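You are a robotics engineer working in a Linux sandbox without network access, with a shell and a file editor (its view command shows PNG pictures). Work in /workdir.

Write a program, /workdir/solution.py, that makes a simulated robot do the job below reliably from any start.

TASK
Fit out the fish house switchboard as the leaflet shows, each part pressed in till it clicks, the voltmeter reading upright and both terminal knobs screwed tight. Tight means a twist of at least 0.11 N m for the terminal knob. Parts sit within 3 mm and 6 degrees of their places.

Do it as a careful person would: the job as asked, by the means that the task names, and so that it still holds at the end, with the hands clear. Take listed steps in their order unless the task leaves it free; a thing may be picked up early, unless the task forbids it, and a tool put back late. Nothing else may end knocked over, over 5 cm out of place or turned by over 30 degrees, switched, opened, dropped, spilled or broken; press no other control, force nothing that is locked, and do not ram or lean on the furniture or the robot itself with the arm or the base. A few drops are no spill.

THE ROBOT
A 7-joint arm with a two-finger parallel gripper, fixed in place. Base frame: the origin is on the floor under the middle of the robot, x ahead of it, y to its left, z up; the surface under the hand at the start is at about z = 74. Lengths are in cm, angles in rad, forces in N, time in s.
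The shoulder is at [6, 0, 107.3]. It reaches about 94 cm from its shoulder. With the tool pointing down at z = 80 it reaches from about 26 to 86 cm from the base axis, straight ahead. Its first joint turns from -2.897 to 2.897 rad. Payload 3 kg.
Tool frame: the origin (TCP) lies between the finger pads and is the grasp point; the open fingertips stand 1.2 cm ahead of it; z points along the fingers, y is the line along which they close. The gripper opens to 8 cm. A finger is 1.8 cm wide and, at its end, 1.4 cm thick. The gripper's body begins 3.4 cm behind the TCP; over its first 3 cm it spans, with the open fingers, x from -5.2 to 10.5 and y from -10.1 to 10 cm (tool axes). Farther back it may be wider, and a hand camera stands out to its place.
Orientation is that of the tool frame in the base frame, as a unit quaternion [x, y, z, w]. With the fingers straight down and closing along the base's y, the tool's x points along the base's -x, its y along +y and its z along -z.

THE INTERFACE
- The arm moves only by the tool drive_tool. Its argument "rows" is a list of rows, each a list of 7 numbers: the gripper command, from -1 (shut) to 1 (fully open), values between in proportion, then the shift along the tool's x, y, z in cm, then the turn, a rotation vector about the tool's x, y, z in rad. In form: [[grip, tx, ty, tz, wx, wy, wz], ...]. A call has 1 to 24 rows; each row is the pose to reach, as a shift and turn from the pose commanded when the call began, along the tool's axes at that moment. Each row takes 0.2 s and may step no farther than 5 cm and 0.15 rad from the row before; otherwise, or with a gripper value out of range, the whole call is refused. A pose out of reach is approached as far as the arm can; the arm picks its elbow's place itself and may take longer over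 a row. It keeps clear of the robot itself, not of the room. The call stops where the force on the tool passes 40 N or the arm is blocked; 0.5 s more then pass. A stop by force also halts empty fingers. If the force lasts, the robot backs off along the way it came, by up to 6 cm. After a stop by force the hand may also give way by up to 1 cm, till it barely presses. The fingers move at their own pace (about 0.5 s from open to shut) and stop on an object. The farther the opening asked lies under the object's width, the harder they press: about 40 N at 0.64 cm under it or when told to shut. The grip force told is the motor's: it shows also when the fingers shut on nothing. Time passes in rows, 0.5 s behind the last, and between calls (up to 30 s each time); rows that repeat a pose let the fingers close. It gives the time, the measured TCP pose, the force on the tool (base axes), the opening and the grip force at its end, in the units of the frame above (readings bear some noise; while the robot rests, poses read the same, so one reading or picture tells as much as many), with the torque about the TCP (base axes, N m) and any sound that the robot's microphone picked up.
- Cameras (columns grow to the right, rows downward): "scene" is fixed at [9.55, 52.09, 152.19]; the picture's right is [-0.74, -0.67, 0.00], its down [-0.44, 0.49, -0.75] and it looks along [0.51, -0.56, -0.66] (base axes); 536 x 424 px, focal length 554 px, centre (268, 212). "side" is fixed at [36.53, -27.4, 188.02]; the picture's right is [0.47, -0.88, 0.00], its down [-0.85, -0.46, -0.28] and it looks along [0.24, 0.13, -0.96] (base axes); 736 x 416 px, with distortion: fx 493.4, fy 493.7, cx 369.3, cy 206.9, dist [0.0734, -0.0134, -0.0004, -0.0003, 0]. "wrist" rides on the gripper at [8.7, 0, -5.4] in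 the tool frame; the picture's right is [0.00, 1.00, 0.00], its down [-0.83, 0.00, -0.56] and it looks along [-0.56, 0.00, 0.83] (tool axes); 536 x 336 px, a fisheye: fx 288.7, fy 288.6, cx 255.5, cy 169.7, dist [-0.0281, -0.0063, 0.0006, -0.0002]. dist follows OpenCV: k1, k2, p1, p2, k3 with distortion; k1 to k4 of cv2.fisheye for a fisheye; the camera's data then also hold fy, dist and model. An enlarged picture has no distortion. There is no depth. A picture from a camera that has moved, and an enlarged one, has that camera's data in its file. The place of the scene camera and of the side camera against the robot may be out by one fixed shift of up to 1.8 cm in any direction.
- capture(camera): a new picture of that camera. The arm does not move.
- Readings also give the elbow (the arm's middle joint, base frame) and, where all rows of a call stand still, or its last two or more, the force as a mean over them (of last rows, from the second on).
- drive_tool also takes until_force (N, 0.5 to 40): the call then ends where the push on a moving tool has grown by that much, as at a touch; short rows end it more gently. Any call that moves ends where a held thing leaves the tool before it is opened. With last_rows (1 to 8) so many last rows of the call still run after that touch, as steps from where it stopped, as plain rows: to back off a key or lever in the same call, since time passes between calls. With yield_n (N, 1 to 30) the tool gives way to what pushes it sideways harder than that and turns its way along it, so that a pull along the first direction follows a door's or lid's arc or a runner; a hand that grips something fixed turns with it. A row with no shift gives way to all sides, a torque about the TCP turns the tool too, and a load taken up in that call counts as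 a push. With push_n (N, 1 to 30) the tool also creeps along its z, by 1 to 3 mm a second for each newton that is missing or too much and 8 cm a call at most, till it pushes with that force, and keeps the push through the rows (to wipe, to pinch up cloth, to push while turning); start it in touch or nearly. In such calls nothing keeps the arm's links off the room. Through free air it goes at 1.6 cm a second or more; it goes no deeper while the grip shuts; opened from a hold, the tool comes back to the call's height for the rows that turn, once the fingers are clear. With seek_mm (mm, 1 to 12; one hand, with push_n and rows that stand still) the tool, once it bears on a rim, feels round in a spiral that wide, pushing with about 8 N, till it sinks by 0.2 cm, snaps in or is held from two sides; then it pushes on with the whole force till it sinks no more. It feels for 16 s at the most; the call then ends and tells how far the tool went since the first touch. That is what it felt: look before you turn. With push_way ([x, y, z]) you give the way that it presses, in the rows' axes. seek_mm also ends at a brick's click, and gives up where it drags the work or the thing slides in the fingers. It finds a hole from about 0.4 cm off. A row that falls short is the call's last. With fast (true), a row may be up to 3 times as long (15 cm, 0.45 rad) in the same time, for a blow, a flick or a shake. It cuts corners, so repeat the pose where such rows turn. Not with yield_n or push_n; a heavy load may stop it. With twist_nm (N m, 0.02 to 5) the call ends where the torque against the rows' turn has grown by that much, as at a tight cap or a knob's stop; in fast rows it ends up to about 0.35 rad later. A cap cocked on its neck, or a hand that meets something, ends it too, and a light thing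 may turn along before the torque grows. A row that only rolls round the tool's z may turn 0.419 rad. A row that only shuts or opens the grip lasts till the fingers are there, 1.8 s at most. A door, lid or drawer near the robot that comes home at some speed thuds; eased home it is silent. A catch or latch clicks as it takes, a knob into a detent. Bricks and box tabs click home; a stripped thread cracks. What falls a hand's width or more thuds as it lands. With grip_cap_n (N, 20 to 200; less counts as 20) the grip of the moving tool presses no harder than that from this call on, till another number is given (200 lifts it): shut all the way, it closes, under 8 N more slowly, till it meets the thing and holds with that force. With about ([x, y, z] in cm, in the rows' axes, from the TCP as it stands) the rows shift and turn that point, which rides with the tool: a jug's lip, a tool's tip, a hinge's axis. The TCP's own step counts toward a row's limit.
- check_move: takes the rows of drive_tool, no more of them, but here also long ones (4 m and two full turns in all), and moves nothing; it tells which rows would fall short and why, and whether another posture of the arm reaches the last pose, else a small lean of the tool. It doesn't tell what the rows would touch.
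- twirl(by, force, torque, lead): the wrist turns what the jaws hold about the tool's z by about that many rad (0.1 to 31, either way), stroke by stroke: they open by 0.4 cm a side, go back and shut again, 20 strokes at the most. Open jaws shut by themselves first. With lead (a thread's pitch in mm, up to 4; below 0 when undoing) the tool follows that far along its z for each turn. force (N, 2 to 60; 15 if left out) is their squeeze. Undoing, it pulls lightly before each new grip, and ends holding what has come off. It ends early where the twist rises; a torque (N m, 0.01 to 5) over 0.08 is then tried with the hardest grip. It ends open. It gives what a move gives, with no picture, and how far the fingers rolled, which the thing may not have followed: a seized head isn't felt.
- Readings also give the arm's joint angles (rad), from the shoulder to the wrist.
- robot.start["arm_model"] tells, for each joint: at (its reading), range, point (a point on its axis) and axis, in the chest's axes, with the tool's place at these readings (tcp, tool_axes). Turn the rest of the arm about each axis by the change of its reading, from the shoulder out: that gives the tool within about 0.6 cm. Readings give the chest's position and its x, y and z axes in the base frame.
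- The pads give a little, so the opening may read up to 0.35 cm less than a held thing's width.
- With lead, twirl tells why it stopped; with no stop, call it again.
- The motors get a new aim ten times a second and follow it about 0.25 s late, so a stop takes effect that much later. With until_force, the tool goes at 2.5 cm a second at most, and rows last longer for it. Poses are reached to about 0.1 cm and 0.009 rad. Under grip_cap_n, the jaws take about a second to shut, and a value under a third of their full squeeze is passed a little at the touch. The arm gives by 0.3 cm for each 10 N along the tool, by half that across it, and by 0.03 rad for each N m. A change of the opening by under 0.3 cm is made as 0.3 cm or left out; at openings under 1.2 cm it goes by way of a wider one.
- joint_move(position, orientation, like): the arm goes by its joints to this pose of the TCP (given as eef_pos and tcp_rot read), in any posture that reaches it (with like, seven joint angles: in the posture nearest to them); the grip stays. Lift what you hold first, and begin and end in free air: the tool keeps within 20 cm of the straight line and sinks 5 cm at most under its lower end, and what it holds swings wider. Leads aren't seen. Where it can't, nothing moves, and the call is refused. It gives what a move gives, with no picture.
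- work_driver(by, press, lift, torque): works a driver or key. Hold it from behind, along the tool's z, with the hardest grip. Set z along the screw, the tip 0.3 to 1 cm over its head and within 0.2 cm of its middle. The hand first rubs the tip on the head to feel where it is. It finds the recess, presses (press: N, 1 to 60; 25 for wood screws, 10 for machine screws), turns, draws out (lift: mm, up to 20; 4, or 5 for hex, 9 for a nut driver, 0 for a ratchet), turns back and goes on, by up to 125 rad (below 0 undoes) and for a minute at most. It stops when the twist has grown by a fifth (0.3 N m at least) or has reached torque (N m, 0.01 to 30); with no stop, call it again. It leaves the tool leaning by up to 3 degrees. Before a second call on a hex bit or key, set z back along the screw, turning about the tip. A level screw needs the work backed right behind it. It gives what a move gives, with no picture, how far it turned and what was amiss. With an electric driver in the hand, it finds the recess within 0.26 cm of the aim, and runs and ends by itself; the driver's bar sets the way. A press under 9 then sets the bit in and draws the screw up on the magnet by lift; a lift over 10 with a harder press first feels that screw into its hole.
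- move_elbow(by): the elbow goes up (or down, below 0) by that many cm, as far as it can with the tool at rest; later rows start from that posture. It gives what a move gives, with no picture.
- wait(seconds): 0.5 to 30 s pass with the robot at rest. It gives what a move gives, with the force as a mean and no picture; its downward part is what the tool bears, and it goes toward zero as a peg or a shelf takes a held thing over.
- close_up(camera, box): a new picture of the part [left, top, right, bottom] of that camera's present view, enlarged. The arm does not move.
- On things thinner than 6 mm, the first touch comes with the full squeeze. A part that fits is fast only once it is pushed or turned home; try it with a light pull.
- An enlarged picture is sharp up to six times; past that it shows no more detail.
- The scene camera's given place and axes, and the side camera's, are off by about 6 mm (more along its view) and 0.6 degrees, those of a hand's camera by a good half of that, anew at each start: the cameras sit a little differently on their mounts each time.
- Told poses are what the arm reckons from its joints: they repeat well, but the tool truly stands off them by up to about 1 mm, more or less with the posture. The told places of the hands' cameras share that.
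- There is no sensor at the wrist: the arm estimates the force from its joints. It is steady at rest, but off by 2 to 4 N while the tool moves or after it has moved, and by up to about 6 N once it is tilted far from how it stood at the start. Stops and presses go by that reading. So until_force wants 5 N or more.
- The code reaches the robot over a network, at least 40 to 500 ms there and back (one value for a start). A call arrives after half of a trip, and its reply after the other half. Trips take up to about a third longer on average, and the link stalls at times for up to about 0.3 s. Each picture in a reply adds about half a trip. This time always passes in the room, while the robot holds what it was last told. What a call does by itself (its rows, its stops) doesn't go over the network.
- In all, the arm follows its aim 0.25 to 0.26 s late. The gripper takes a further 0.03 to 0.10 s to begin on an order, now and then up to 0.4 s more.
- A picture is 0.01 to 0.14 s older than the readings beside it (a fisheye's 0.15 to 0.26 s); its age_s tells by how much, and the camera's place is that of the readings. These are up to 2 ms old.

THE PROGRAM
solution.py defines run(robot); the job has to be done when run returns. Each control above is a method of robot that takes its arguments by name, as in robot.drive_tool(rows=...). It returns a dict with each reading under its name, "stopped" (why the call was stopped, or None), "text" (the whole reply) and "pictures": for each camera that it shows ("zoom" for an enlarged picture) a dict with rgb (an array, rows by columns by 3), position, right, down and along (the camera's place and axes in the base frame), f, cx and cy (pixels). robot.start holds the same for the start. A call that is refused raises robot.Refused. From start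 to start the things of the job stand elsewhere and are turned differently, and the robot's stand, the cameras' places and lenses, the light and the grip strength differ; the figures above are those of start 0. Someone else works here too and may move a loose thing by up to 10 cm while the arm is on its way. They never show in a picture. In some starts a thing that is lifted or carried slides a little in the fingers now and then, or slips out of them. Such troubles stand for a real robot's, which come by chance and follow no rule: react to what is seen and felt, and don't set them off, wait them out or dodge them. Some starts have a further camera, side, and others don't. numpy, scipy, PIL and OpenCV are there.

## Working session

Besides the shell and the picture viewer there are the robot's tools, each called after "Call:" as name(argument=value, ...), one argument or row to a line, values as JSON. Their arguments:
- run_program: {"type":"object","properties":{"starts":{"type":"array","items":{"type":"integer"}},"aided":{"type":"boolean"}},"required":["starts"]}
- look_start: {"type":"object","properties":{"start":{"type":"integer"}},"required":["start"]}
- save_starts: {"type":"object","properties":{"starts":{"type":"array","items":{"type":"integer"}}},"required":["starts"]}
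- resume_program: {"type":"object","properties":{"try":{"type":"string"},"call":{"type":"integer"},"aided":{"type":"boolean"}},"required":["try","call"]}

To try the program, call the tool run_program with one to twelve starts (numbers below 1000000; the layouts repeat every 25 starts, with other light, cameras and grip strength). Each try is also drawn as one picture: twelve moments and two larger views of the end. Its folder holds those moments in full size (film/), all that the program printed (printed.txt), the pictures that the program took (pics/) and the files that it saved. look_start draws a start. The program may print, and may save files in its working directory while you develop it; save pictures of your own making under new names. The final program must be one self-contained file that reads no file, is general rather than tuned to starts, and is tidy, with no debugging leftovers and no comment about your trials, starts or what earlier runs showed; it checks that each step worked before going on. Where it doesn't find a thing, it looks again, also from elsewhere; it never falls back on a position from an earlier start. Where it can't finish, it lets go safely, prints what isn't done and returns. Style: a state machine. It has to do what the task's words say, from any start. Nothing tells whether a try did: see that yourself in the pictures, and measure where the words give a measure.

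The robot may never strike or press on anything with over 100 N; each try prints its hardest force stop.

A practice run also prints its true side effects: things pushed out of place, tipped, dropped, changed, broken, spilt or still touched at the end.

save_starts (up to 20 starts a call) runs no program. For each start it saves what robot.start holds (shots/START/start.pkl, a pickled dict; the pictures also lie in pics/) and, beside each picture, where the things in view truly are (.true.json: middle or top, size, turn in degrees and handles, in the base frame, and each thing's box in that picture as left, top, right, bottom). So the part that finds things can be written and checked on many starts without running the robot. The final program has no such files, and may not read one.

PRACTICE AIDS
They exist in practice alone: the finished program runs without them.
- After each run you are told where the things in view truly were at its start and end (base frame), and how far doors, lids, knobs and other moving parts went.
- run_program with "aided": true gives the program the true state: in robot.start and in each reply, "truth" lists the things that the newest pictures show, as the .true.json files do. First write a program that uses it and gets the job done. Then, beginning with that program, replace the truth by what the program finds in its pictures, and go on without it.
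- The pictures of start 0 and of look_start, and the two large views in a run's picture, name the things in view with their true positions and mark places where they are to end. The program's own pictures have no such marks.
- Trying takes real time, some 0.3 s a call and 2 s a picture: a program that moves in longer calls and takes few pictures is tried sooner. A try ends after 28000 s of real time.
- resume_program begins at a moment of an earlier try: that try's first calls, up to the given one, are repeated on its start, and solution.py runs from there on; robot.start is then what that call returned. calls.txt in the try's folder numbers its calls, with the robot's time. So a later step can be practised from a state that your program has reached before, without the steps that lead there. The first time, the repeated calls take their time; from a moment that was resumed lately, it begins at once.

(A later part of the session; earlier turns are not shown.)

```bash
cd /workdir && cat src/h_planner.py src/i_scout.py
```

```text
# ---------------------------------------------------------------- planning

PAD = np.array(list(itertools.product(np.linspace(-PAD_HALF, PAD_HALF, 19), np.linspace(-PAD_HALF, TIP, 22))))
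LOOSE_TILTS, FITTING_TILTS = (0, 15, 30, 44, 48, 52, -15), (0, 8, 16, -8, 24)
THIN, RELEASE = 0.45, 0.85


@dataclass
class Grasp:
    """A tool pose for taking a part. Its width is None where the jaws meet the part askew."""
    tool: np.ndarray
    width: float
    opening: float
    cost: float


@dataclass
class Transfer:
    """One journey of a part, onto the "board", the "rack" or the "bench", and how many will follow it."""
    part: Part
    grasp: Grasp
    goal: np.ndarray
    onto: str
    cost: float
    to_follow: int

    @property
    def held(self):
        """The part's pose in the tool's frame."""
        return inverse(self.grasp.tool) @ self.part.pose


def pinch(spot, across, up, tilt, rise, clearance):
    """The tool pose whose pads cover a spot that lies so high over a floor, with their corners clear of that floor."""
    ahead = np.cross(up, across)
    sine, cosine = np.sin(np.radians(tilt)), np.cos(np.radians(tilt))
    heights = PAD @ (sine, -cosine)
    lift = max(clearance - heights.min(), rise - heights.mean())
    covering = PAD[heights + lift < max(2 * rise, clearance + THIN)]
    place = spot + (lift - rise) * up - (covering @ (cosine, sine)).mean() * ahead
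    return pose(place, np.c_[ahead, across, -up]) @ turn(Y, tilt)


def fitting_grasps(part, tilt):
    """Grasps from above that leave free all that goes into the board."""
    return [Grasp(part.pose @ pinch(grip.height * Z, side * grip.axis, Z, tilt, grip.height, grip.height - 0.35),
                  grip.width, min(grip.width + 1.3, FULL_OPENING), 0)
            for grip in part.kind.grips if grip.firm for side in (1, -1)]


def loose_grasps(part, askew=False):
    """Grasps with level jaws: at the part's grips or, askew, across its middle from any side."""
    corners, floor = apply(part.pose, part.kind.points), part.floor
    lines = [(part.pose[:3, :3] @ grip.axis, apply(part.pose, grip.height * Z), grip.width) for grip in part.kind.grips]
    lines = [(unit(across * (1, 1, 0)), spot, width) for across, spot, width in lines if abs(across[2]) < 0.14]
    if askew:
        lines += [(turn(Z, yaw)[:3, 0], part.middle, None) for yaw in range(0, 180, 15)]
    grasps = []
    for (across, spot, width), side, tilt in itertools.product(lines, (1, -1), LOOSE_TILTS):
        rise = spot[2] - floor
        opening = min(2 * np.abs((corners - spot) @ across).max() + 1.3, FULL_OPENING)
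        tool = pinch(spot, side * across, Z, tilt, rise, 0 if rise < THIN else 0.2)
        cost = abs(tilt) / 25 + (0 if width else 4 + 3 * (opening - 1.3) / part.kind.radius)
        grasps.append(Grasp(tool, width, opening, cost))
        if askew and tilt > 45 and rise > THIN:
            grasps.append(Grasp(pose(-0.7 * np.cross(Z, side * across)) @ tool, width, opening, cost + 3))
    return grasps


class Planner:
    """Works out a part's next journey.

    An upright part is fitted. One that lies is first stood up, a fuse in the rack, and one on its head is
    first laid down. A part that can't be taken in the way that this needs is first shifted to a better spot.
    """

    def __init__(self, pilot):
        self.pilot, self.room = pilot, pilot.room
        self.failed, self.taken = [], []

    def next_journey(self, parts, seat):
        """The journey that brings one of the parts nearest to the seat, or None."""
        plans = [plan for plan in (self.plan(part, seat) for part in parts) if plan]
        return min(plans, key=lambda plan: 20 * plan.to_follow + plan.cost) if plans else self.clearing(parts, seat)

    def plan(self, part, seat, without=()):
        world = self.room.obstacles([part, *without])
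        onward = self.fittings(part, seat, world) if part.slant < 25 else self.turnings(part, world)
        if not onward:
            return None
        best = self.best_grasps(part, [transfer.grasp for transfer in onward], world, [t.cost for t in onward])
        if best:
            return onward[best[0]]
        return None if part.kind.family == "fuse" and part.slant < 25 else self.shifting(part, world, onward)

    def clearing(self, parts, seat):
        """A journey that takes another part out of the way of one of these."""
        for part in parts:
            spots = [part.middle] + [self.room.rack[:3, 3]] * (part.kind.family == "fuse")
            others = sorted((other for other in self.room.loose if other is not part),
                            key=lambda other: np.linalg.norm(np.subtract(spots, other.middle), axis=1).min())[:6]
            for count in range(1, len(others) + 1):
                wanted = self.plan(part, seat, others[:count])
                if wanted:
                    poses = (wanted.grasp.tool, wanted.goal @ inverse(wanted.held))
                    kept = [solid for tool in poses for solid in moved(HAND_BODY + fingers(wanted.grasp.opening), tool)]
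                    for other in reversed(others[:count]):
                        transfer = self.shifting(other, self.room.obstacles([other]), kept_free=Blocks(kept))
                        if transfer:
                            return transfer
        return None

    def reachable(self, tools, gaps, costs, world, wanted=1):
        """The indices of the cheapest few poses that have room for the hand and that the arm gets to from above."""
        order = np.argsort(costs + 2 * np.maximum(1.2 - gaps, 0))
        order, found = order[gaps[order] > 0.15], []
        for batch in np.array_split(order, len(order) // 80 + 1) if len(order) else []:
            both = np.concatenate([tools[batch], self.pilot.hover(tools[batch])])
            found += list(batch[self.pilot.arm_fits(both, world).reshape(2, -1).all(0)])
            if len(found) >= wanted:
                break
        return found[:wanted]

    def best_grasps(self, part, grasps, world, costs, wanted=1):
        tools, openings = np.array([grasp.tool for grasp in grasps]), [grasp.opening for grasp in grasps]
        itself = Blocks(part.solids)
        around = np.where(np.less(openings, FULL_OPENING), itself.gaps_to(BODY_BLOCKS, tools),
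                          self.pilot.hand_gaps(tools, openings, itself)) > 0.15
        lift = pose(0.45 * Z * (part.floor > self.room.bench + 0.5))
        gaps = around * (self.pilot.hand_gaps(lift @ tools, openings, world) - 0.1)
        costs = np.array(costs) + self.pilot.efforts(tools)
        for tool in self.failed:
            costs += 6 * (np.abs(tools - tool)[:, :3] < (0.3, 0.3, 0.3, 1.5)).all((1, 2))
        return self.reachable(tools, gaps, costs, world, wanted)

    def fittings(self, part, seat, world):
        """All grasps with which the upright part could be put on its seat, as straight from above as can be."""
        kind = part.kind
        goals = np.array([seat @ turn(Z, yaw) for yaw in range(0, 360, kind.repeat or 45)])
        for tilt in FITTING_TILTS[:1] if kind.family == "knob" else FITTING_TILTS:
            options = []
            for grasp in fitting_grasps(part, tilt):
                tools = goals @ inverse(part.pose) @ grasp.tool
                gaps = self.pilot.hand_gaps(pose(0.3 * Z) @ tools, grasp.width + RELEASE, world)
                costs = self.pilot.efforts(tools, grasp.tool) + np.maximum(0.8 - gaps, 0)
                options += [Transfer(part, grasp, goals[i], "board", costs[i], 0)
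                            for i in self.reachable(tools, gaps, costs, world)]
            if options:
                return options
        return []

    def turnings(self, part, world):
        """All grasps with which the part could be stood up or, from its head, laid down."""
        kind, options = part.kind, []
        slants = [0] if part.slant < 135 else np.multiply((1, -1), angle_between(kind.rests[1][:3, 2], Z))
        for grasp, slant in itertools.product(loose_grasps(part), slants):
            across, axis = grasp.tool[:3, 1], part.pose[:3, 2]
            swing = turn(across, slant - np.degrees(np.arctan2(np.cross(Z, axis) @ across, axis[2])))
            attitude = kind.settled(swing @ pose(axes=part.pose[:3, :3]))
            tool = attitude @ inverse(part.pose) @ grasp.tool
            if kind.family == "fuse" and slant == 0:
                goals, onto, drop = self.rack_goals(part), "rack", RACK_HEIGHT - kind.depth
            else:
                goals, onto, drop = None, "bench", 0
            if FINGER_BLOCKS.lowest(tool[None])[0] + drop > -0.05 and BODY_BLOCKS.lowest(tool[None])[0] + drop > 0:
                goals = self.bench_goals(kind, attitude, world) if goals is None else goals
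                options.append(self.placing(part, grasp, goals, onto, world, 0.6 if onto == "rack" else 0))
        return [option for option in options if option]

    def shifting(self, part, world, onward=(), kept_free=None):
        """A journey over the bench, to a spot where one of the onward journeys can begin."""
        goals = self.bench_goals(part.kind, part.kind.settled(pose(axes=part.pose[:3, :3])), world)
        if kept_free:
            goals = goals[kept_free.gaps_to(Blocks(part.kind.hull), goals) > 2]
        if onward:
            good = set()
            for transfer in sorted(onward, key=lambda transfer: transfer.cost)[::len(onward) // 4 + 1]:
                tools = goals @ inverse(transfer.held)
                gaps = np.minimum(world.gaps_to(BODY_BLOCKS, tools), world.gaps_to(FINGER_BLOCKS, tools) - 1) - 1.3
                good.update(self.reachable(tools, gaps, self.detours(part, goals), world, 60))
            goals = goals[sorted(good)]
        grasps = loose_grasps(part, askew=True)
        for i in self.best_grasps(part, grasps, world, [grasp.cost for grasp in grasps], 8) if len(goals) else []:
            transfer = self.placing(part, grasps[i], goals, "bench", world)
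            if transfer:
                transfer.to_follow = 1 + max([0] + [other.to_follow for other in onward])
                return transfer
        return None

    def putting_back(self, transfer, held):
        """The journey to a free spot of the bench for a part in the jaws, turned as it was taken."""
        part, world = transfer.part, self.room.obstacles()
        attitude = pose(axes=transfer.grasp.tool[:3, :3] @ held[:3, :3])
        part = Part(part.kind, pose(self.pilot.hand.aim[:3, 3]) @ attitude)
        grasp = Grasp(part.pose @ inverse(held), transfer.grasp.width, transfer.grasp.opening, 0)
        return self.placing(part, grasp, self.bench_goals(part.kind, part.kind.settled(attitude), world), "bench", world, 0.4)

    def rack_goals(self, part):
        goals = [self.room.rack @ pose((*slot, 0)) @ turn(Z, yaw) for slot in RACK_SLOTS for yaw in (0, 180)]
        return np.reshape([goal for goal in goals if all(np.linalg.norm(other.middle - goal[:3, 3]) > 3
                                                         for other in self.room.loose if other is not part)], (-1, 4, 4))

    def bench_goals(self, kind, attitude, world):
        """Poses in free spots of the bench, at a handy distance from the arm and away from the bench's edge."""
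        spots = poses_from([self.room.on_bench(x, y) for x in range(-52, 53, 4) for y in range(-33, 12, 4)], np.eye(3))
        distances = np.linalg.norm(spots[:, :2, 3] - self.pilot.arm.shoulder[:2], axis=1)
        free = (distances > 38) & (distances < 72) & (world.gaps(spots[:, None], [kind.radius] * 3) > 2)
        for place in self.taken:
            free &= np.linalg.norm(spots[:, :3, 3] - place, axis=1) > 14
        spots = spots[free]
        return (spots[:, None] @ np.array([turn(Z, yaw) @ attitude for yaw in range(0, 360, 30)])).reshape(-1, 4, 4)

    def detours(self, part, goals):
        places = goals[:, :3, 3]
        return (np.linalg.norm(places - part.middle, axis=1) + np.linalg.norm(places - self.room.board[:3, 3], axis=1)) / 20

    def placing(self, part, grasp, goals, onto, world, short=0.0):
        """The journey to the best of the goals, or None. The hand may stop short of them by some height."""
        if not len(goals):
            return None
        tools = pose(short * Z) @ goals @ inverse(part.pose) @ grasp.tool
        gaps = self.pilot.hand_gaps(tools, grasp.opening, world) - 0.1
        costs = self.pilot.efforts(tools, grasp.tool) + self.detours(part, goals)
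        for i in self.reachable(tools, gaps, costs, world):
            return Transfer(part, grasp, goals[i], onto, costs[i] + 2 * max(1.2 - gaps[i], 0), 1 + (part.slant > 135))
        return None


# ---------------------------------------------------------------- keeping track of the parts

NEAR_SPOTS = [(0, 12), (33, 10), (33, -20), (0, -20), (-33, -20), (-33, 10)]
ALL_SPOTS = [(x * side, y) for y, side in ((15, 1), (-7, -1), (-27, 1)) for x in (-44, -22, 0, 22, 44)]


class Scout:
    """Keeps what is known of the room in step with what the camera sees."""

    def __init__(self, hand, room):
        self.hand, self.room = hand, room
        self.leads, self.dismissed = [], []

    def wanted(self):
        return Counter(kind for kind, _ in STEPS[len(self.room.fitted):])

    def missing(self):
        return self.wanted() - Counter(part.kind for part in self.room.loose)

    def knows_all(self):
        return not self.missing() and self.room.leaflet is not None and self.room.rack is not None

    def solids_near(self, point, but=None):
        known = self.room.fixtures() + [solid for part in self.room.loose if part is not but for solid in part.hull]
        return [solid for solid in known if not solid.is_print and np.linalg.norm(solid.middle - point) < solid.radius + 9]

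    def next_lead(self):
        """The next point that is worth a look, and from how far."""
        while self.leads:
            point, distance, is_patch = self.leads.pop(0)
            known = [part.middle for part in self.room.loose] + self.dismissed
            if not is_patch or all(np.linalg.norm((point - other)[:2]) > 3 for other in known):
                return point, distance
        return None

    def plan_search(self, spots, distance):
        self.dismissed = []
        self.leads += [(self.room.on_bench(*spot), distance, False) for spot in spots]

    def look_round(self, point):
        self.dismissed = []
        self.leads.insert(0, (np.r_[point[:2], self.room.bench], 30, False))

    def find_fixtures(self, view):
        room = self.room
        if room.leaflet is None:
            room.leaflet = find_leaflet(view, room)
        guess = find_rack(view, room) if room.rack is None else None
        if guess is not None:
            rack, fit = refine(RACK, [self.hand.look(guess[:3, 3], 9)], guess, on_a_level(0.5, 3), 0.4,
                               blockers=lambda _: room.fixtures())
            room.rack = rack if fit.support > 0.6 else None

    def take_stock(self):
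        """From one wide picture, forgets the parts that have gone and takes a close look at each new patch."""
        room, view = self.room, self.hand.look()
        self.find_fixtures(view)
        looked, foreign = foreign_pixels(view, room)
        for part in list(room.loose):
            shadow = view.shadow_of(part.solids)
            if shadow.any() and looked[shadow].mean() > 0.9 and foreign[shadow].mean() < 0.12:
                room.loose.remove(part)
        tried = []
        while self.missing():
            known = view.shadow_of(solid for part in room.loose for solid in part.solids)
            patches = [(middle, radius) for middle, radius
                       in blobs(view, foreign & ~ndimage.binary_dilation(known, iterations=4), room.bench + 1)
                       if radius < 9 and all(np.linalg.norm(middle - other) > 1 for other in tried)
                       and sum(np.linalg.norm(middle - other) < 2 for other in self.dismissed) < 2]
            if not patches:
                return
            middle, radius = patches[0]
            tried.append(middle)
            if not in_plain_view(view, middle, radius):
                self.leads.append((middle, 28, True))
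            elif not self.identify(self.hand.look(middle, max(3, radius + 1.5)), middle, 0.7 * radius, room.bench):
                self.dismissed.append(middle)

    def identify(self, view, middle, reach, level):
        part = recognise(view, middle, max(reach, 1.5), level, self.wanted(), self.solids_near(middle))
        if part is None or any(np.linalg.norm(part.middle - other.middle) < 1 for other in self.room.loose):
            return None
        self.room.loose.append(part)
        return part

    def look_again(self, part):
        """Takes a close look at a part's place, and returns the part that is there now, or None."""
        view = self.hand.look(part.middle, part.kind.radius + 1.5)
        in_slot = part.kind.family == "fuse" and part.slant < 25
        spread = [0.1, 0.1, 0.15, 0.08, 0.08, 0.05] if in_slot else on_a_level(0.3, 10)
        found, support = settle(view, part.kind, part.pose, spread, 0.3, self.solids_near(part.middle, part))
        self.room.loose.remove(part)
        if support > 0.72:
            self.room.loose.append(Part(part.kind, found))
            return self.room.loose[-1]
        return self.identify(view, part.middle, 1.5, self.room.bench + RACK_HEIGHT if in_slot else part.floor)
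```

```bash
cd /workdir && cat src/j_job.py; cat exp/dev.py; cat tmp/dev.sh tmp/lg.sh
```

```text
# ---------------------------------------------------------------- the job

BENCH_HEIGHT = 74.0
FIRST_BEARINGS = (0, -40, 40, -20, 20)
CALIBRATION_VIEWS = ((-14, 180, 50), (14, 180, 0), (14, 90, 0), (-14, 90, 50))
JOURNEYS_A_STEP, SEARCHES_A_STEP = 14, 3
TOUCH, KNOB_TWIST, THREAD_PITCH = 10.0, 0.17, 1.0
SLOT_OFFSETS = [(0, y) for y in (0, 0.07, -0.07, 0.14, -0.14, 0.22, -0.22)] + [
    (x, y) for y in (0, 0.09, -0.09) for x in (0.12, -0.12)] + [(0, 0.31), (0, -0.31)]
SEAT_OFFSETS = [(0, 0)] + [tuple(r * turn(Z, yaw)[:2, 0]) for r in (0.16, 0.32) for yaw in (0, 180, 90, 270, 45, 225, 135, 315)]


class State(Enum):
    FIND_BOARD = auto()
    CALIBRATE = auto()
    SURVEY = auto()
    CHOOSE = auto()
    APPROACH = auto()
    GRASP = auto()
    CARRY = auto()
    SET_DOWN = auto()
    STAND_IN_RACK = auto()
    ALIGN = auto()
    INSERT = auto()
    PRESS = auto()
    SCREW = auto()
    CHECK = auto()
    PUT_BACK = auto()
    RECOVER = auto()
    FINISH = auto()
    DONE = auto()


class Job:
    """The state machine. Each state has a method of its name, which returns the next state."""

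    def __init__(self, robot):
        self.robot, self.hand = robot, Hand(robot)
        self.room = self.pilot = self.planner = self.scout = None
        self.bearings = list(FIRST_BEARINGS)
        self.transfer = self.held = self.seated = None
        self.journeys = self.searches = 0

    def run(self, state=State.FIND_BOARD):
        while state is not State.DONE:
            try:
                state = getattr(self, state.name.lower())()
            except self.robot.Refused:
                state = State.DONE if state is State.FINISH else State.RECOVER
        for kind, _ in STEPS[len(self.room.fitted) if self.room else 0:]:
            print("Not fitted:", kind.name)

    @property
    def kind(self):
        return self.transfer.part.kind

    @property
    def load(self):
        return Blocks(moved(self.kind.hull, self.held))

    def holding(self):
        return self.held is not None and self.hand.opening > 0.2

    def travel(self, goals):
        """Goes to the first of the poses to which there is a way, and tells whether the hand arrived."""
        world, load = self.room.obstacles(), None if self.held is None else self.load
        shunned = self.room.holes() if load and self.kind.family in ("fuse", "knob") else None
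        for untangle in (self.hand.is_tangled(), True):
            if untangle:
                self.untangle()
            path = next(filter(None, (self.pilot.route(goal, world, load, shunned) for goal in goals[:4])), None)
            if path is None:
                return False
            if self.hand.follow(path):
                return True
            if self.hand.reply["stopped"]:
                return False
        return False

    def aloft(self, bearing):
        """A pose high over the near side of the bench."""
        return pose(self.hand.arm.shoulder * (1, 1, 0)) @ turn(Z, bearing) @ leaning((37, 0, BENCH_HEIGHT + 32), 180, 10)

    def untangle(self):
        hand = self.hand
        hand.follow(straight(hand.aim, raised(hand.aim, max(0, BENCH_HEIGHT + 22 - hand.aim[2, 3]))))
        hand.swing_to(self.aloft(heading(self.room.board[:3, 3] - hand.arm.shoulder)))

    def let_go(self, opening):
        """Takes the push off the part, opens the jaws and rises clear."""
        hand = self.hand
        hand.ease()
        hand.set_jaws(opening)
        self.held = None
        hand.move(raised(hand.aim, self.kind.top + 1.5))

    # ---- getting to know the room

    def find_board(self):
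        hand = self.hand
        if not self.bearings:
            return State.FINISH
        hand.swing_to(self.aloft(self.bearings.pop(0)))
        view = hand.look()
        hand.lens.seating, hand.lens.gains = np.eye(4), bench_balance(view.raw)
        board = find_board(view, BENCH_HEIGHT)
        if board is None:
            return State.FIND_BOARD
        self.room = Room(board)
        self.pilot, self.scout = Pilot(hand, self.room), Scout(hand, self.room)
        self.planner = Planner(self.pilot)
        return State.CALIBRATE

    def calibrate(self):
        hand, room, views = self.hand, self.room, []
        for x, facing, tilt in CALIBRATION_VIEWS:
            target = apply(room.board, (x, 0, 0))
            if self.travel(self.pilot.viewpoints(target, 24, facing, [tilt])):
                views.append(hand.look(apply(room.board, (x / 2, 0, 0)), 17))
        if len(views) < 3 or min(calibrate(hand.lens, room, views, reach, 0.5) for reach in (1.2, 0.3)) < 0.7:
            self.room = None
            return State.FIND_BOARD
        hand.lens.gains = np.median([bench_balance(view.raw) for view in views], 0)
        self.scout.plan_search(NEAR_SPOTS, 36)
        return State.SURVEY

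    def survey(self):
        scout = self.scout
        if scout.knows_all():
            scout.leads = []
            return State.CHOOSE
        lead = scout.next_lead()
        if lead is None:
            if self.searches >= SEARCHES_A_STEP:
                return State.CHOOSE
            self.searches += 1
            scout.plan_search(ALL_SPOTS, 24 + 4 * self.searches)
            return State.SURVEY
        self.hand.command_jaws(FULL_OPENING)
        if self.travel(self.pilot.viewpoints(*lead, facing=180 if self.room.leaflet is None else None)):
            scout.take_stock()
        return State.SURVEY

    # ---- taking a part

    def choose(self):
        room = self.room
        if len(room.fitted) == len(STEPS) or self.journeys >= JOURNEYS_A_STEP or room.rack is None:
            return State.FINISH
        kind, seat = STEPS[len(room.fitted)]
        self.journeys += 1
        self.transfer = self.planner.next_journey([part for part in room.loose if part.kind is kind], room.board @ seat)
        if self.transfer:
            return State.APPROACH
        if self.searches >= SEARCHES_A_STEP:
            return State.FINISH
        room.loose.clear()
        self.searches += 1
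        self.scout.plan_search(NEAR_SPOTS, 32)
        return State.SURVEY

    def approach(self):
        """Hovers over the part and makes sure that it is still as the plan has it."""
        transfer = self.transfer
        planned, grasp = transfer.part, transfer.grasp
        self.hand.command_jaws(grasp.opening)
        if not self.travel(self.pilot.hover(grasp.tool[None])):
            return self.shun_grasp()
        part = self.scout.look_again(planned)
        if part is None:
            self.scout.look_round(planned.middle)
            return State.SURVEY
        change = part.pose @ inverse(planned.pose)
        if (part.kind is not planned.kind or np.linalg.norm(part.middle - planned.middle) > 0.6
                or np.linalg.norm(as_six(change)[3:]) > 0.1):
            return State.CHOOSE
        transfer.part, grasp.tool = part, change @ grasp.tool
        return State.GRASP

    def grasp(self):
        hand, part, grasp = self.hand, self.transfer.part, self.transfer.grasp
        feels_floor = FINGER_BLOCKS.lowest(grasp.tool[None])[0] < part.floor + 0.1
        if not (hand.follow(straight(hand.aim, self.pilot.hover(grasp.tool[None])[0]))
                and hand.follow(straight(hand.aim, raised(grasp.tool, 0.25 * feels_floor), 1.0), until_force=TOUCH)):
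            return self.shun_grasp()
        floor_error = 0.0
        if feels_floor:
            hand.feel_down(grasp.tool[2, 3] - 0.65, 0.45)
            floor_error = hand.pose[2, 3] - grasp.tool[2, 3]
            if abs(floor_error) > 0.2:
                return self.shun_grasp()
            hand.move(raised(grasp.tool, floor_error + 0.02))
        hand.set_jaws(0)
        if hand.opening < 0.25 or (grasp.width and not -0.4 < hand.opening - grasp.width < 0.15):
            hand.set_jaws(grasp.opening)
            return self.shun_grasp()
        self.held = centred(inverse(hand.pose) @ raised(part.pose, floor_error), part.kind, grasp.width)
        self.room.loose.remove(part)
        return State.CARRY

    def shun_grasp(self):
        """Backs off from a grasp that didn't work out, and has its surroundings looked at anew."""
        self.planner.failed.append(self.transfer.grasp.tool)
        self.hand.move(self.pilot.hover(self.hand.aim[None])[0])
        if self.transfer.part in self.room.loose:
            self.room.loose.remove(self.transfer.part)
        self.scout.look_round(self.transfer.part.middle)
        return State.SURVEY

    def carry(self):
        hand, transfer = self.hand, self.transfer
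        hand.move(self.pilot.hover(hand.aim[None], self.load)[0])
        tool = transfer.goal @ inverse(self.held)
        over = self.pilot.hover(tool[None], self.load) if transfer.onto == "bench" else [raised(tool, self.kind.entry + 0.9)]
        arrived = self.holding() and self.travel(over)
        if not self.holding():
            return State.RECOVER
        if not arrived:
            return State.PUT_BACK
        return {"bench": State.SET_DOWN, "rack": State.STAND_IN_RACK, "board": State.ALIGN}[transfer.onto]

    # ---- putting it down

    def set_down(self):
        hand, transfer = self.hand, self.transfer
        tool = transfer.goal @ inverse(self.held)
        if not hand.move(raised(tool, 0.3), 1.0, until_force=TOUCH):
            hand.feel_down(tool[2, 3] - 0.9, 0.55)
        if not self.holding():
            return State.RECOVER
        if hand.pose[2, 3] > tool[2, 3] + 1.2:
            self.planner.taken.append(transfer.goal[:3, 3])
            return State.PUT_BACK
        self.let_go(transfer.grasp.opening)
        self.room.loose.append(Part(self.kind, transfer.goal))
        return State.CHOOSE

    def put_back(self):
        """Picks a free spot of the bench for a part that can't go where it was meant to."""
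        self.journeys += 1
        self.hand.move(self.pilot.hover(self.hand.aim[None], self.load)[0])
        transfer = self.planner.putting_back(self.transfer, self.held)
        if transfer is None or self.journeys > JOURNEYS_A_STEP + 3:
            return State.RECOVER
        self.transfer = transfer
        return State.CARRY

    def probe(self, tool, offsets, sunk):
        """Lowers the part at one offset after another, till it gets below the height at which it would bear on a rim.

        Returns the tool's pose for the part seated at that offset, or None.
        """
        hand, kind = self.hand, self.kind
        for offset in offsets:
            trial = pose(self.transfer.goal[:3, :2] @ offset) @ tool
            clear = raised(trial, kind.entry + 0.3)
            rising = [raised(hand.aim, max(0, clear[2, 3] - hand.aim[2, 3]))]
            hand.drive(rising + [clear] * 2 + straight(clear, raised(trial, kind.entry - 0.5), 0.2))
            if not self.holding():
                break
            if hand.pose[2, 3] - tool[2, 3] < sunk:
                return trial
        return None

    def stand_in_rack(self):
        tool = self.probe(self.transfer.goal @ inverse(self.held), SLOT_OFFSETS, self.kind.entry - 0.13)
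        if tool is None:
            return State.PUT_BACK if self.holding() else State.RECOVER
        self.let_go(self.transfer.grasp.opening)
        self.room.loose.append(Part(self.kind, self.transfer.goal))
        return State.CHOOSE

    # ---- fitting it

    def align(self):
        """Measures, in one picture, how the part sits in the jaws and where its seat is."""
        hand, kind, transfer = self.hand, self.kind, self.transfer
        view = hand.look(apply(hand.aim @ self.held, (0, 0, -0.5 - kind.depth / 2)), kind.radius + 2)
        held, support = seen_in_hand(view, kind, self.held)
        if support > 0.5:
            self.held = held
        elif kind is not COVER:
            return State.PUT_BACK
        in_the_way = moved(kind.solids, view.tool @ self.held) + [s for part in self.room.fitted for s in part.hull]
        spot = apply(inverse(self.room.board), transfer.goal[:3, 3])
        board, fit = refine(BOARD, [view], self.room.board, [0.07, 0.07, 0.04, 0.001, 0.001, 0.002], 0.15,
                            middle=spot, blockers=lambda _: in_the_way)
        goal = board @ inverse(self.room.board) @ transfer.goal if fit.support > 0.5 else transfer.goal
        self.seated = goal @ inverse(self.held)
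        if self.pilot.hand_gaps(raised(self.seated, 0.45)[None], hand.opening, self.room.obstacles())[0] < 0.05:
            return State.PUT_BACK
        return State.INSERT

    def insert(self):
        kind = self.kind
        tool = self.probe(self.seated, SEAT_OFFSETS, kind.entry - min(0.2, (kind.entry - kind.catch) / 2))
        if tool is None:
            return State.PUT_BACK if self.holding() else State.RECOVER
        self.seated = tool
        return State.SCREW if kind.family == "knob" else State.PRESS

    def press(self):
        hand = self.hand
        clicked = hand.press(raised(self.seated, self.kind.catch))
        if not clicked:
            return State.PUT_BACK
        self.let_go(self.transfer.grasp.width + RELEASE)
        return State.CHECK

    def screw(self):
        hand = self.hand
        hand.move(raised(self.seated, self.kind.catch - 0.15))
        for _ in range(6):
            reason = hand.twirl(KNOB_TWIST, THREAD_PITCH)
            if reason and "torque" in reason:
                self.let_go(self.transfer.grasp.opening)
                return State.CHECK
        self.let_go(self.transfer.grasp.opening)
        self.scout.look_round(self.transfer.goal[:3, 3])
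        return State.SURVEY

    def check(self):
        self.room.fitted.append(Part(self.kind, self.transfer.goal))
        self.journeys = self.searches = 0
        self.planner.failed.clear()
        return State.CHOOSE

    # ---- when things go wrong, and at the end

    def recover(self):
        """Lays down what the hand may hold, and has the part looked for round the hand."""
        hand = self.hand
        self.journeys += 1
        if self.room is None:
            return State.FIND_BOARD
        hand.aim = hand.pose
        if self.holding():
            hand.move(raised(hand.aim, self.room.bench - self.load.lowest(hand.aim[None])[0] - 0.5), 0.5, until_force=TOUCH)
            self.let_go(self.transfer.grasp.opening)
        self.held = None
        self.scout.look_round(hand.pose[:3, 3])
        return State.SURVEY if self.journeys < JOURNEYS_A_STEP else State.FINISH

    def finish(self):
        self.hand.command_jaws(FULL_OPENING)
        if self.room:
            self.travel(self.pilot.viewpoints(self.room.on_bench(0, -16), 36))
        return State.DONE


def run(robot):
    Job(robot).run()


# ================= dev harness =================
import pickle, time, io, traceback, os
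np.set_printoptions(precision=2,suppress=True,linewidth=200)
LOG=[]; DEV={'calls':0,'pics':0,'views':[],'t':0}
def log(*a):
    s=' '.join(str(x) for x in a); LOG.append(s)
    with open('log.txt','a') as f: f.write(s+'\n')
class Pk(pickle.Pickler):
    def persistent_id(s,o):
        if isinstance(o,Kind): return ('kind',KINDS.index(o))
        if isinstance(o,Spy): return ('robot',0)
        if isinstance(o,type) and globals().get(o.__name__) is o and o.__module__==Job.__module__: return ('cls',o.__name__)
def unpk(path,robot):
    class U(pickle.Unpickler):
        def persistent_load(s,p): return KINDS[p[1]] if p[0]=='kind' else robot if p[0]=='robot' else globals()[p[1]]
    return U(open(path,'rb')).load()
class Spy:
    def __init__(s,r): s.r=r; s.start=r.start; s.Refused=r.Refused
    def __getattr__(s,n):
        def call(**k):
            try: r=getattr(s.r,n)(**k)
            except s.r.Refused as e: log('   REFUSED',n,e,str(k)[:300]); raise
            DEV['calls']+=1; DEV['t']=r.get('time_s',DEV['t'])
            if 'truth' in r: DEV['truth']=r['truth']
            if n=='drive_tool': DEV['last']='%d%s'%(len(k['rows']),'u' if 'until_force' in k else '')
            return r
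        return call
def wrap(cls,name,after):
    old=getattr(cls,name) if cls else globals()[name]
    def new(*a,**k):
        out=old(*a,**k); after(out,*a,**k); return out
    if cls: setattr(cls,name,new)
    else: globals()[name]=new
_drive=Hand.drive
def drive(h,path,**o):
    path=list(path); out=_drive(h,path,**o); r=h.reply
    log('   c%d t%.0f rows %s'%(DEV['calls'],r['time_s'],DEV.get('last')),'at',h.pose[:3,3],'err',h.pose[:3,3]-path[-1][:3,3],'%.1f'%np.degrees(np.linalg.norm(as_six(inverse(path[-1])@h.pose)[3:])),'F',h.force,'w',h.opening,*(['q',h.joints.round(1),'dq',(h.arm.solve(h.pose,h.joints[6:])[0][0]-h.joints).round(1)[[2,4,5]]] if len(path)>7 else []),r.get('heard',''),'STOP '+out if out else '')
    return out
Hand.drive=drive
def _look(v,h,*a,**k):
    DEV['views'].append((DEV['calls'],None,v.f,v.centre,v.told,v.opening,h.lens.seating,h.lens.gains)); v.n=DEV['pics']; DEV['pics']+=1
    log('   c%d look v%d'%(DEV['calls'],v.n),*a)
wrap(Hand,'look',_look)
wrap(Hand,'twirl',lambda o,h,*a: log('   c%d twirl'%DEV['calls'],h.pose[:3,3],o,{k:v for k,v in h.reply.items() if k in('fingers rolled','strokes','heard','ft_torque')}))
def pdesc(p): return None if p is None else '%s %s sl%.0f y%.0f'%(p.kind.name,p.middle,p.slant,heading(p.pose[:3,2] if 20<p.slant<160 else p.pose[:3,0]))
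wrap(None,'recognise',lambda o,v,m,*a: log('    recognise at',m,'->',pdesc(o)))
wrap(None,'calibrate',lambda o,l,room,*a: log('    cal',as_six(l.seating)*[1,1,1,57,57,57],room.board[:3,3],round(heading(room.board[:3,0]),2),round(o,2)))
wrap(None,'find_leaflet',lambda o,v,room: log('    leaflet',None if o is None else ((inverse(room.board)@o)[:3,3],round(heading((inverse(room.board)@o)[:3,0]),1))))
def _settle(o,v,k,g,*a): DEV['settle']=o[1]
wrap(None,'settle',_settle)
wrap(Scout,'look_again',lambda o,s,p: log('    look_again',pdesc(p),'->',pdesc(o),'%.2f'%DEV['settle']))
wrap(None,'seen_in_hand',lambda o,v,k,h: log('    in hand',apply(o[0],k.middle)-apply(h,k.middle),np.degrees(as_six(o[0]@inverse(h))[3:]),'%.2f'%o[1]))
def _refine(o,solids,views,g,*a,**k):
    if solids is BOARD or solids is RACK: log('    %s fit'%('board' if solids is BOARD else 'rack'),o[1].values[:3],'%.2f'%np.degrees(o[1].values[5]),'%.2f len %.0f'%(o[1].support,o[1].length),o[0][:3,3])
wrap(None,'refine',_refine)
wrap(Pilot,'route',lambda o,p,g,*a: o is None and log('    NO ROUTE to',g[:3,3]))
def _probe(o,j,tool,offs,sunk): log('    probe ->',None if o is None else (inverse(j.transfer.goal)[:3,:3]@(o-tool)[:3,3]),'height %.2f'%(j.hand.pose[2,3]-tool[2,3]))
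wrap(Job,'probe',_probe)
def _press(o,h,t): log('    press ->',o,'height over catch %.2f'%(h.pose[2,3]-t[2,3]))
wrap(Hand,'press',_press)
TRAIL=[]
wrap(Job,'untangle',lambda o,j: (log('    UNTANGLE'),TRAIL.append('UNTANGLE@%d'%DEV['calls'])))
class Stop(Exception): pass
def spy_state(st):
    name=st.name.lower(); old=getattr(Job,name)
    def new(j):
        if st in (State.CHOOSE,State.SURVEY) or st in SAVE_AT:
            r=j.hand.reply; j.hand.reply={k:v for k,v in r.items() if k!='pictures'}
            with open('st_%04d_%s.pkl'%(DEV['calls'],name),'wb') as f: Pk(f).dump((j,st.name))
            pickle.dump(DEV['views'],open('views.pkl','wb'))
        if st is State.CHOOSE and len(j.room.fitted)>=STOP_AFTER: raise Stop
        log('%s c%d t%.0f cpu%.0f'%(st.name,DEV['calls'],DEV['t'],time.process_time()))
        out=old(j)
        if st is State.CHOOSE and j.transfer and out is State.APPROACH:
            t=j.transfer; log('  >>',len(j.room.fitted),pdesc(t.part),'->',t.onto,t.goal[:3,3],'tilt %.0f'%np.degrees(np.arcsin(t.grasp.tool[2,0])),'width',t.grasp.width)
        if st is State.CHECK: TRAIL.append('[%d]'%len(j.room.fitted))
        if st is State.CARRY: TRAIL.append(j.transfer.onto[:2])
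        if out in (State.PUT_BACK,State.RECOVER,State.FINISH) or (out is State.SURVEY and st not in (State.SURVEY,State.CALIBRATE)): TRAIL.append('%s>%s@%d'%(st.name,out.name,DEV['calls']))
        return out
    setattr(Job,name,new)
SAVE_AT=(State.ALIGN,State.APPROACH,State.SCREW); STOP_AFTER=99; RESUME=None
for st in State:
    if st is not State.DONE: spy_state(st)
def run(robot):
    spy=Spy(robot); t0=time.time()
    try:
        if RESUME:
            job,st=unpk(RESUME,spy); DEV['calls']=int(RESUME.split('st_')[-1][:4]); job.run(State[st])
        else: Job(spy).run()
    except Stop: pass
    except Exception: print(traceback.format_exc()); log(traceback.format_exc())
    pickle.dump(DEV['views'],open('views.pkl','wb'))
    print(' '.join(TRAIL)); print('calls',DEV['calls'],'pics',DEV['pics'],'t',DEV['t'],'cpu %.0f real %.0f'%(time.process_time(),time.time()-t0))
cd /workdir; cat src/*.py exp/dev.py > solution.py; for l in "$@"; do echo "$l" >> solution.py; done; python -m pyflakes solution.py 2>/dev/null | head; python -c "import ast;ast.parse(open('solution.py').read())"
# lg.sh RUN from to : log lines between two call numbers
d=$(ls -d /workdir/runs/*$1 | tail -1)
awk -v a=$2 -v b=$3 '{ if (match($0,/ c[0-9]+ /)) c=substr($0,RSTART+2,RLENGTH-3)+0 } c>=a && c<=b' $d/log.txt | grep -v "^[A-Z_]* c[0-9]* t" | sed 's/  */ /g; s/stopped in row//; s/(the readings are.*//' | cut -c1-${4:-190}
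```

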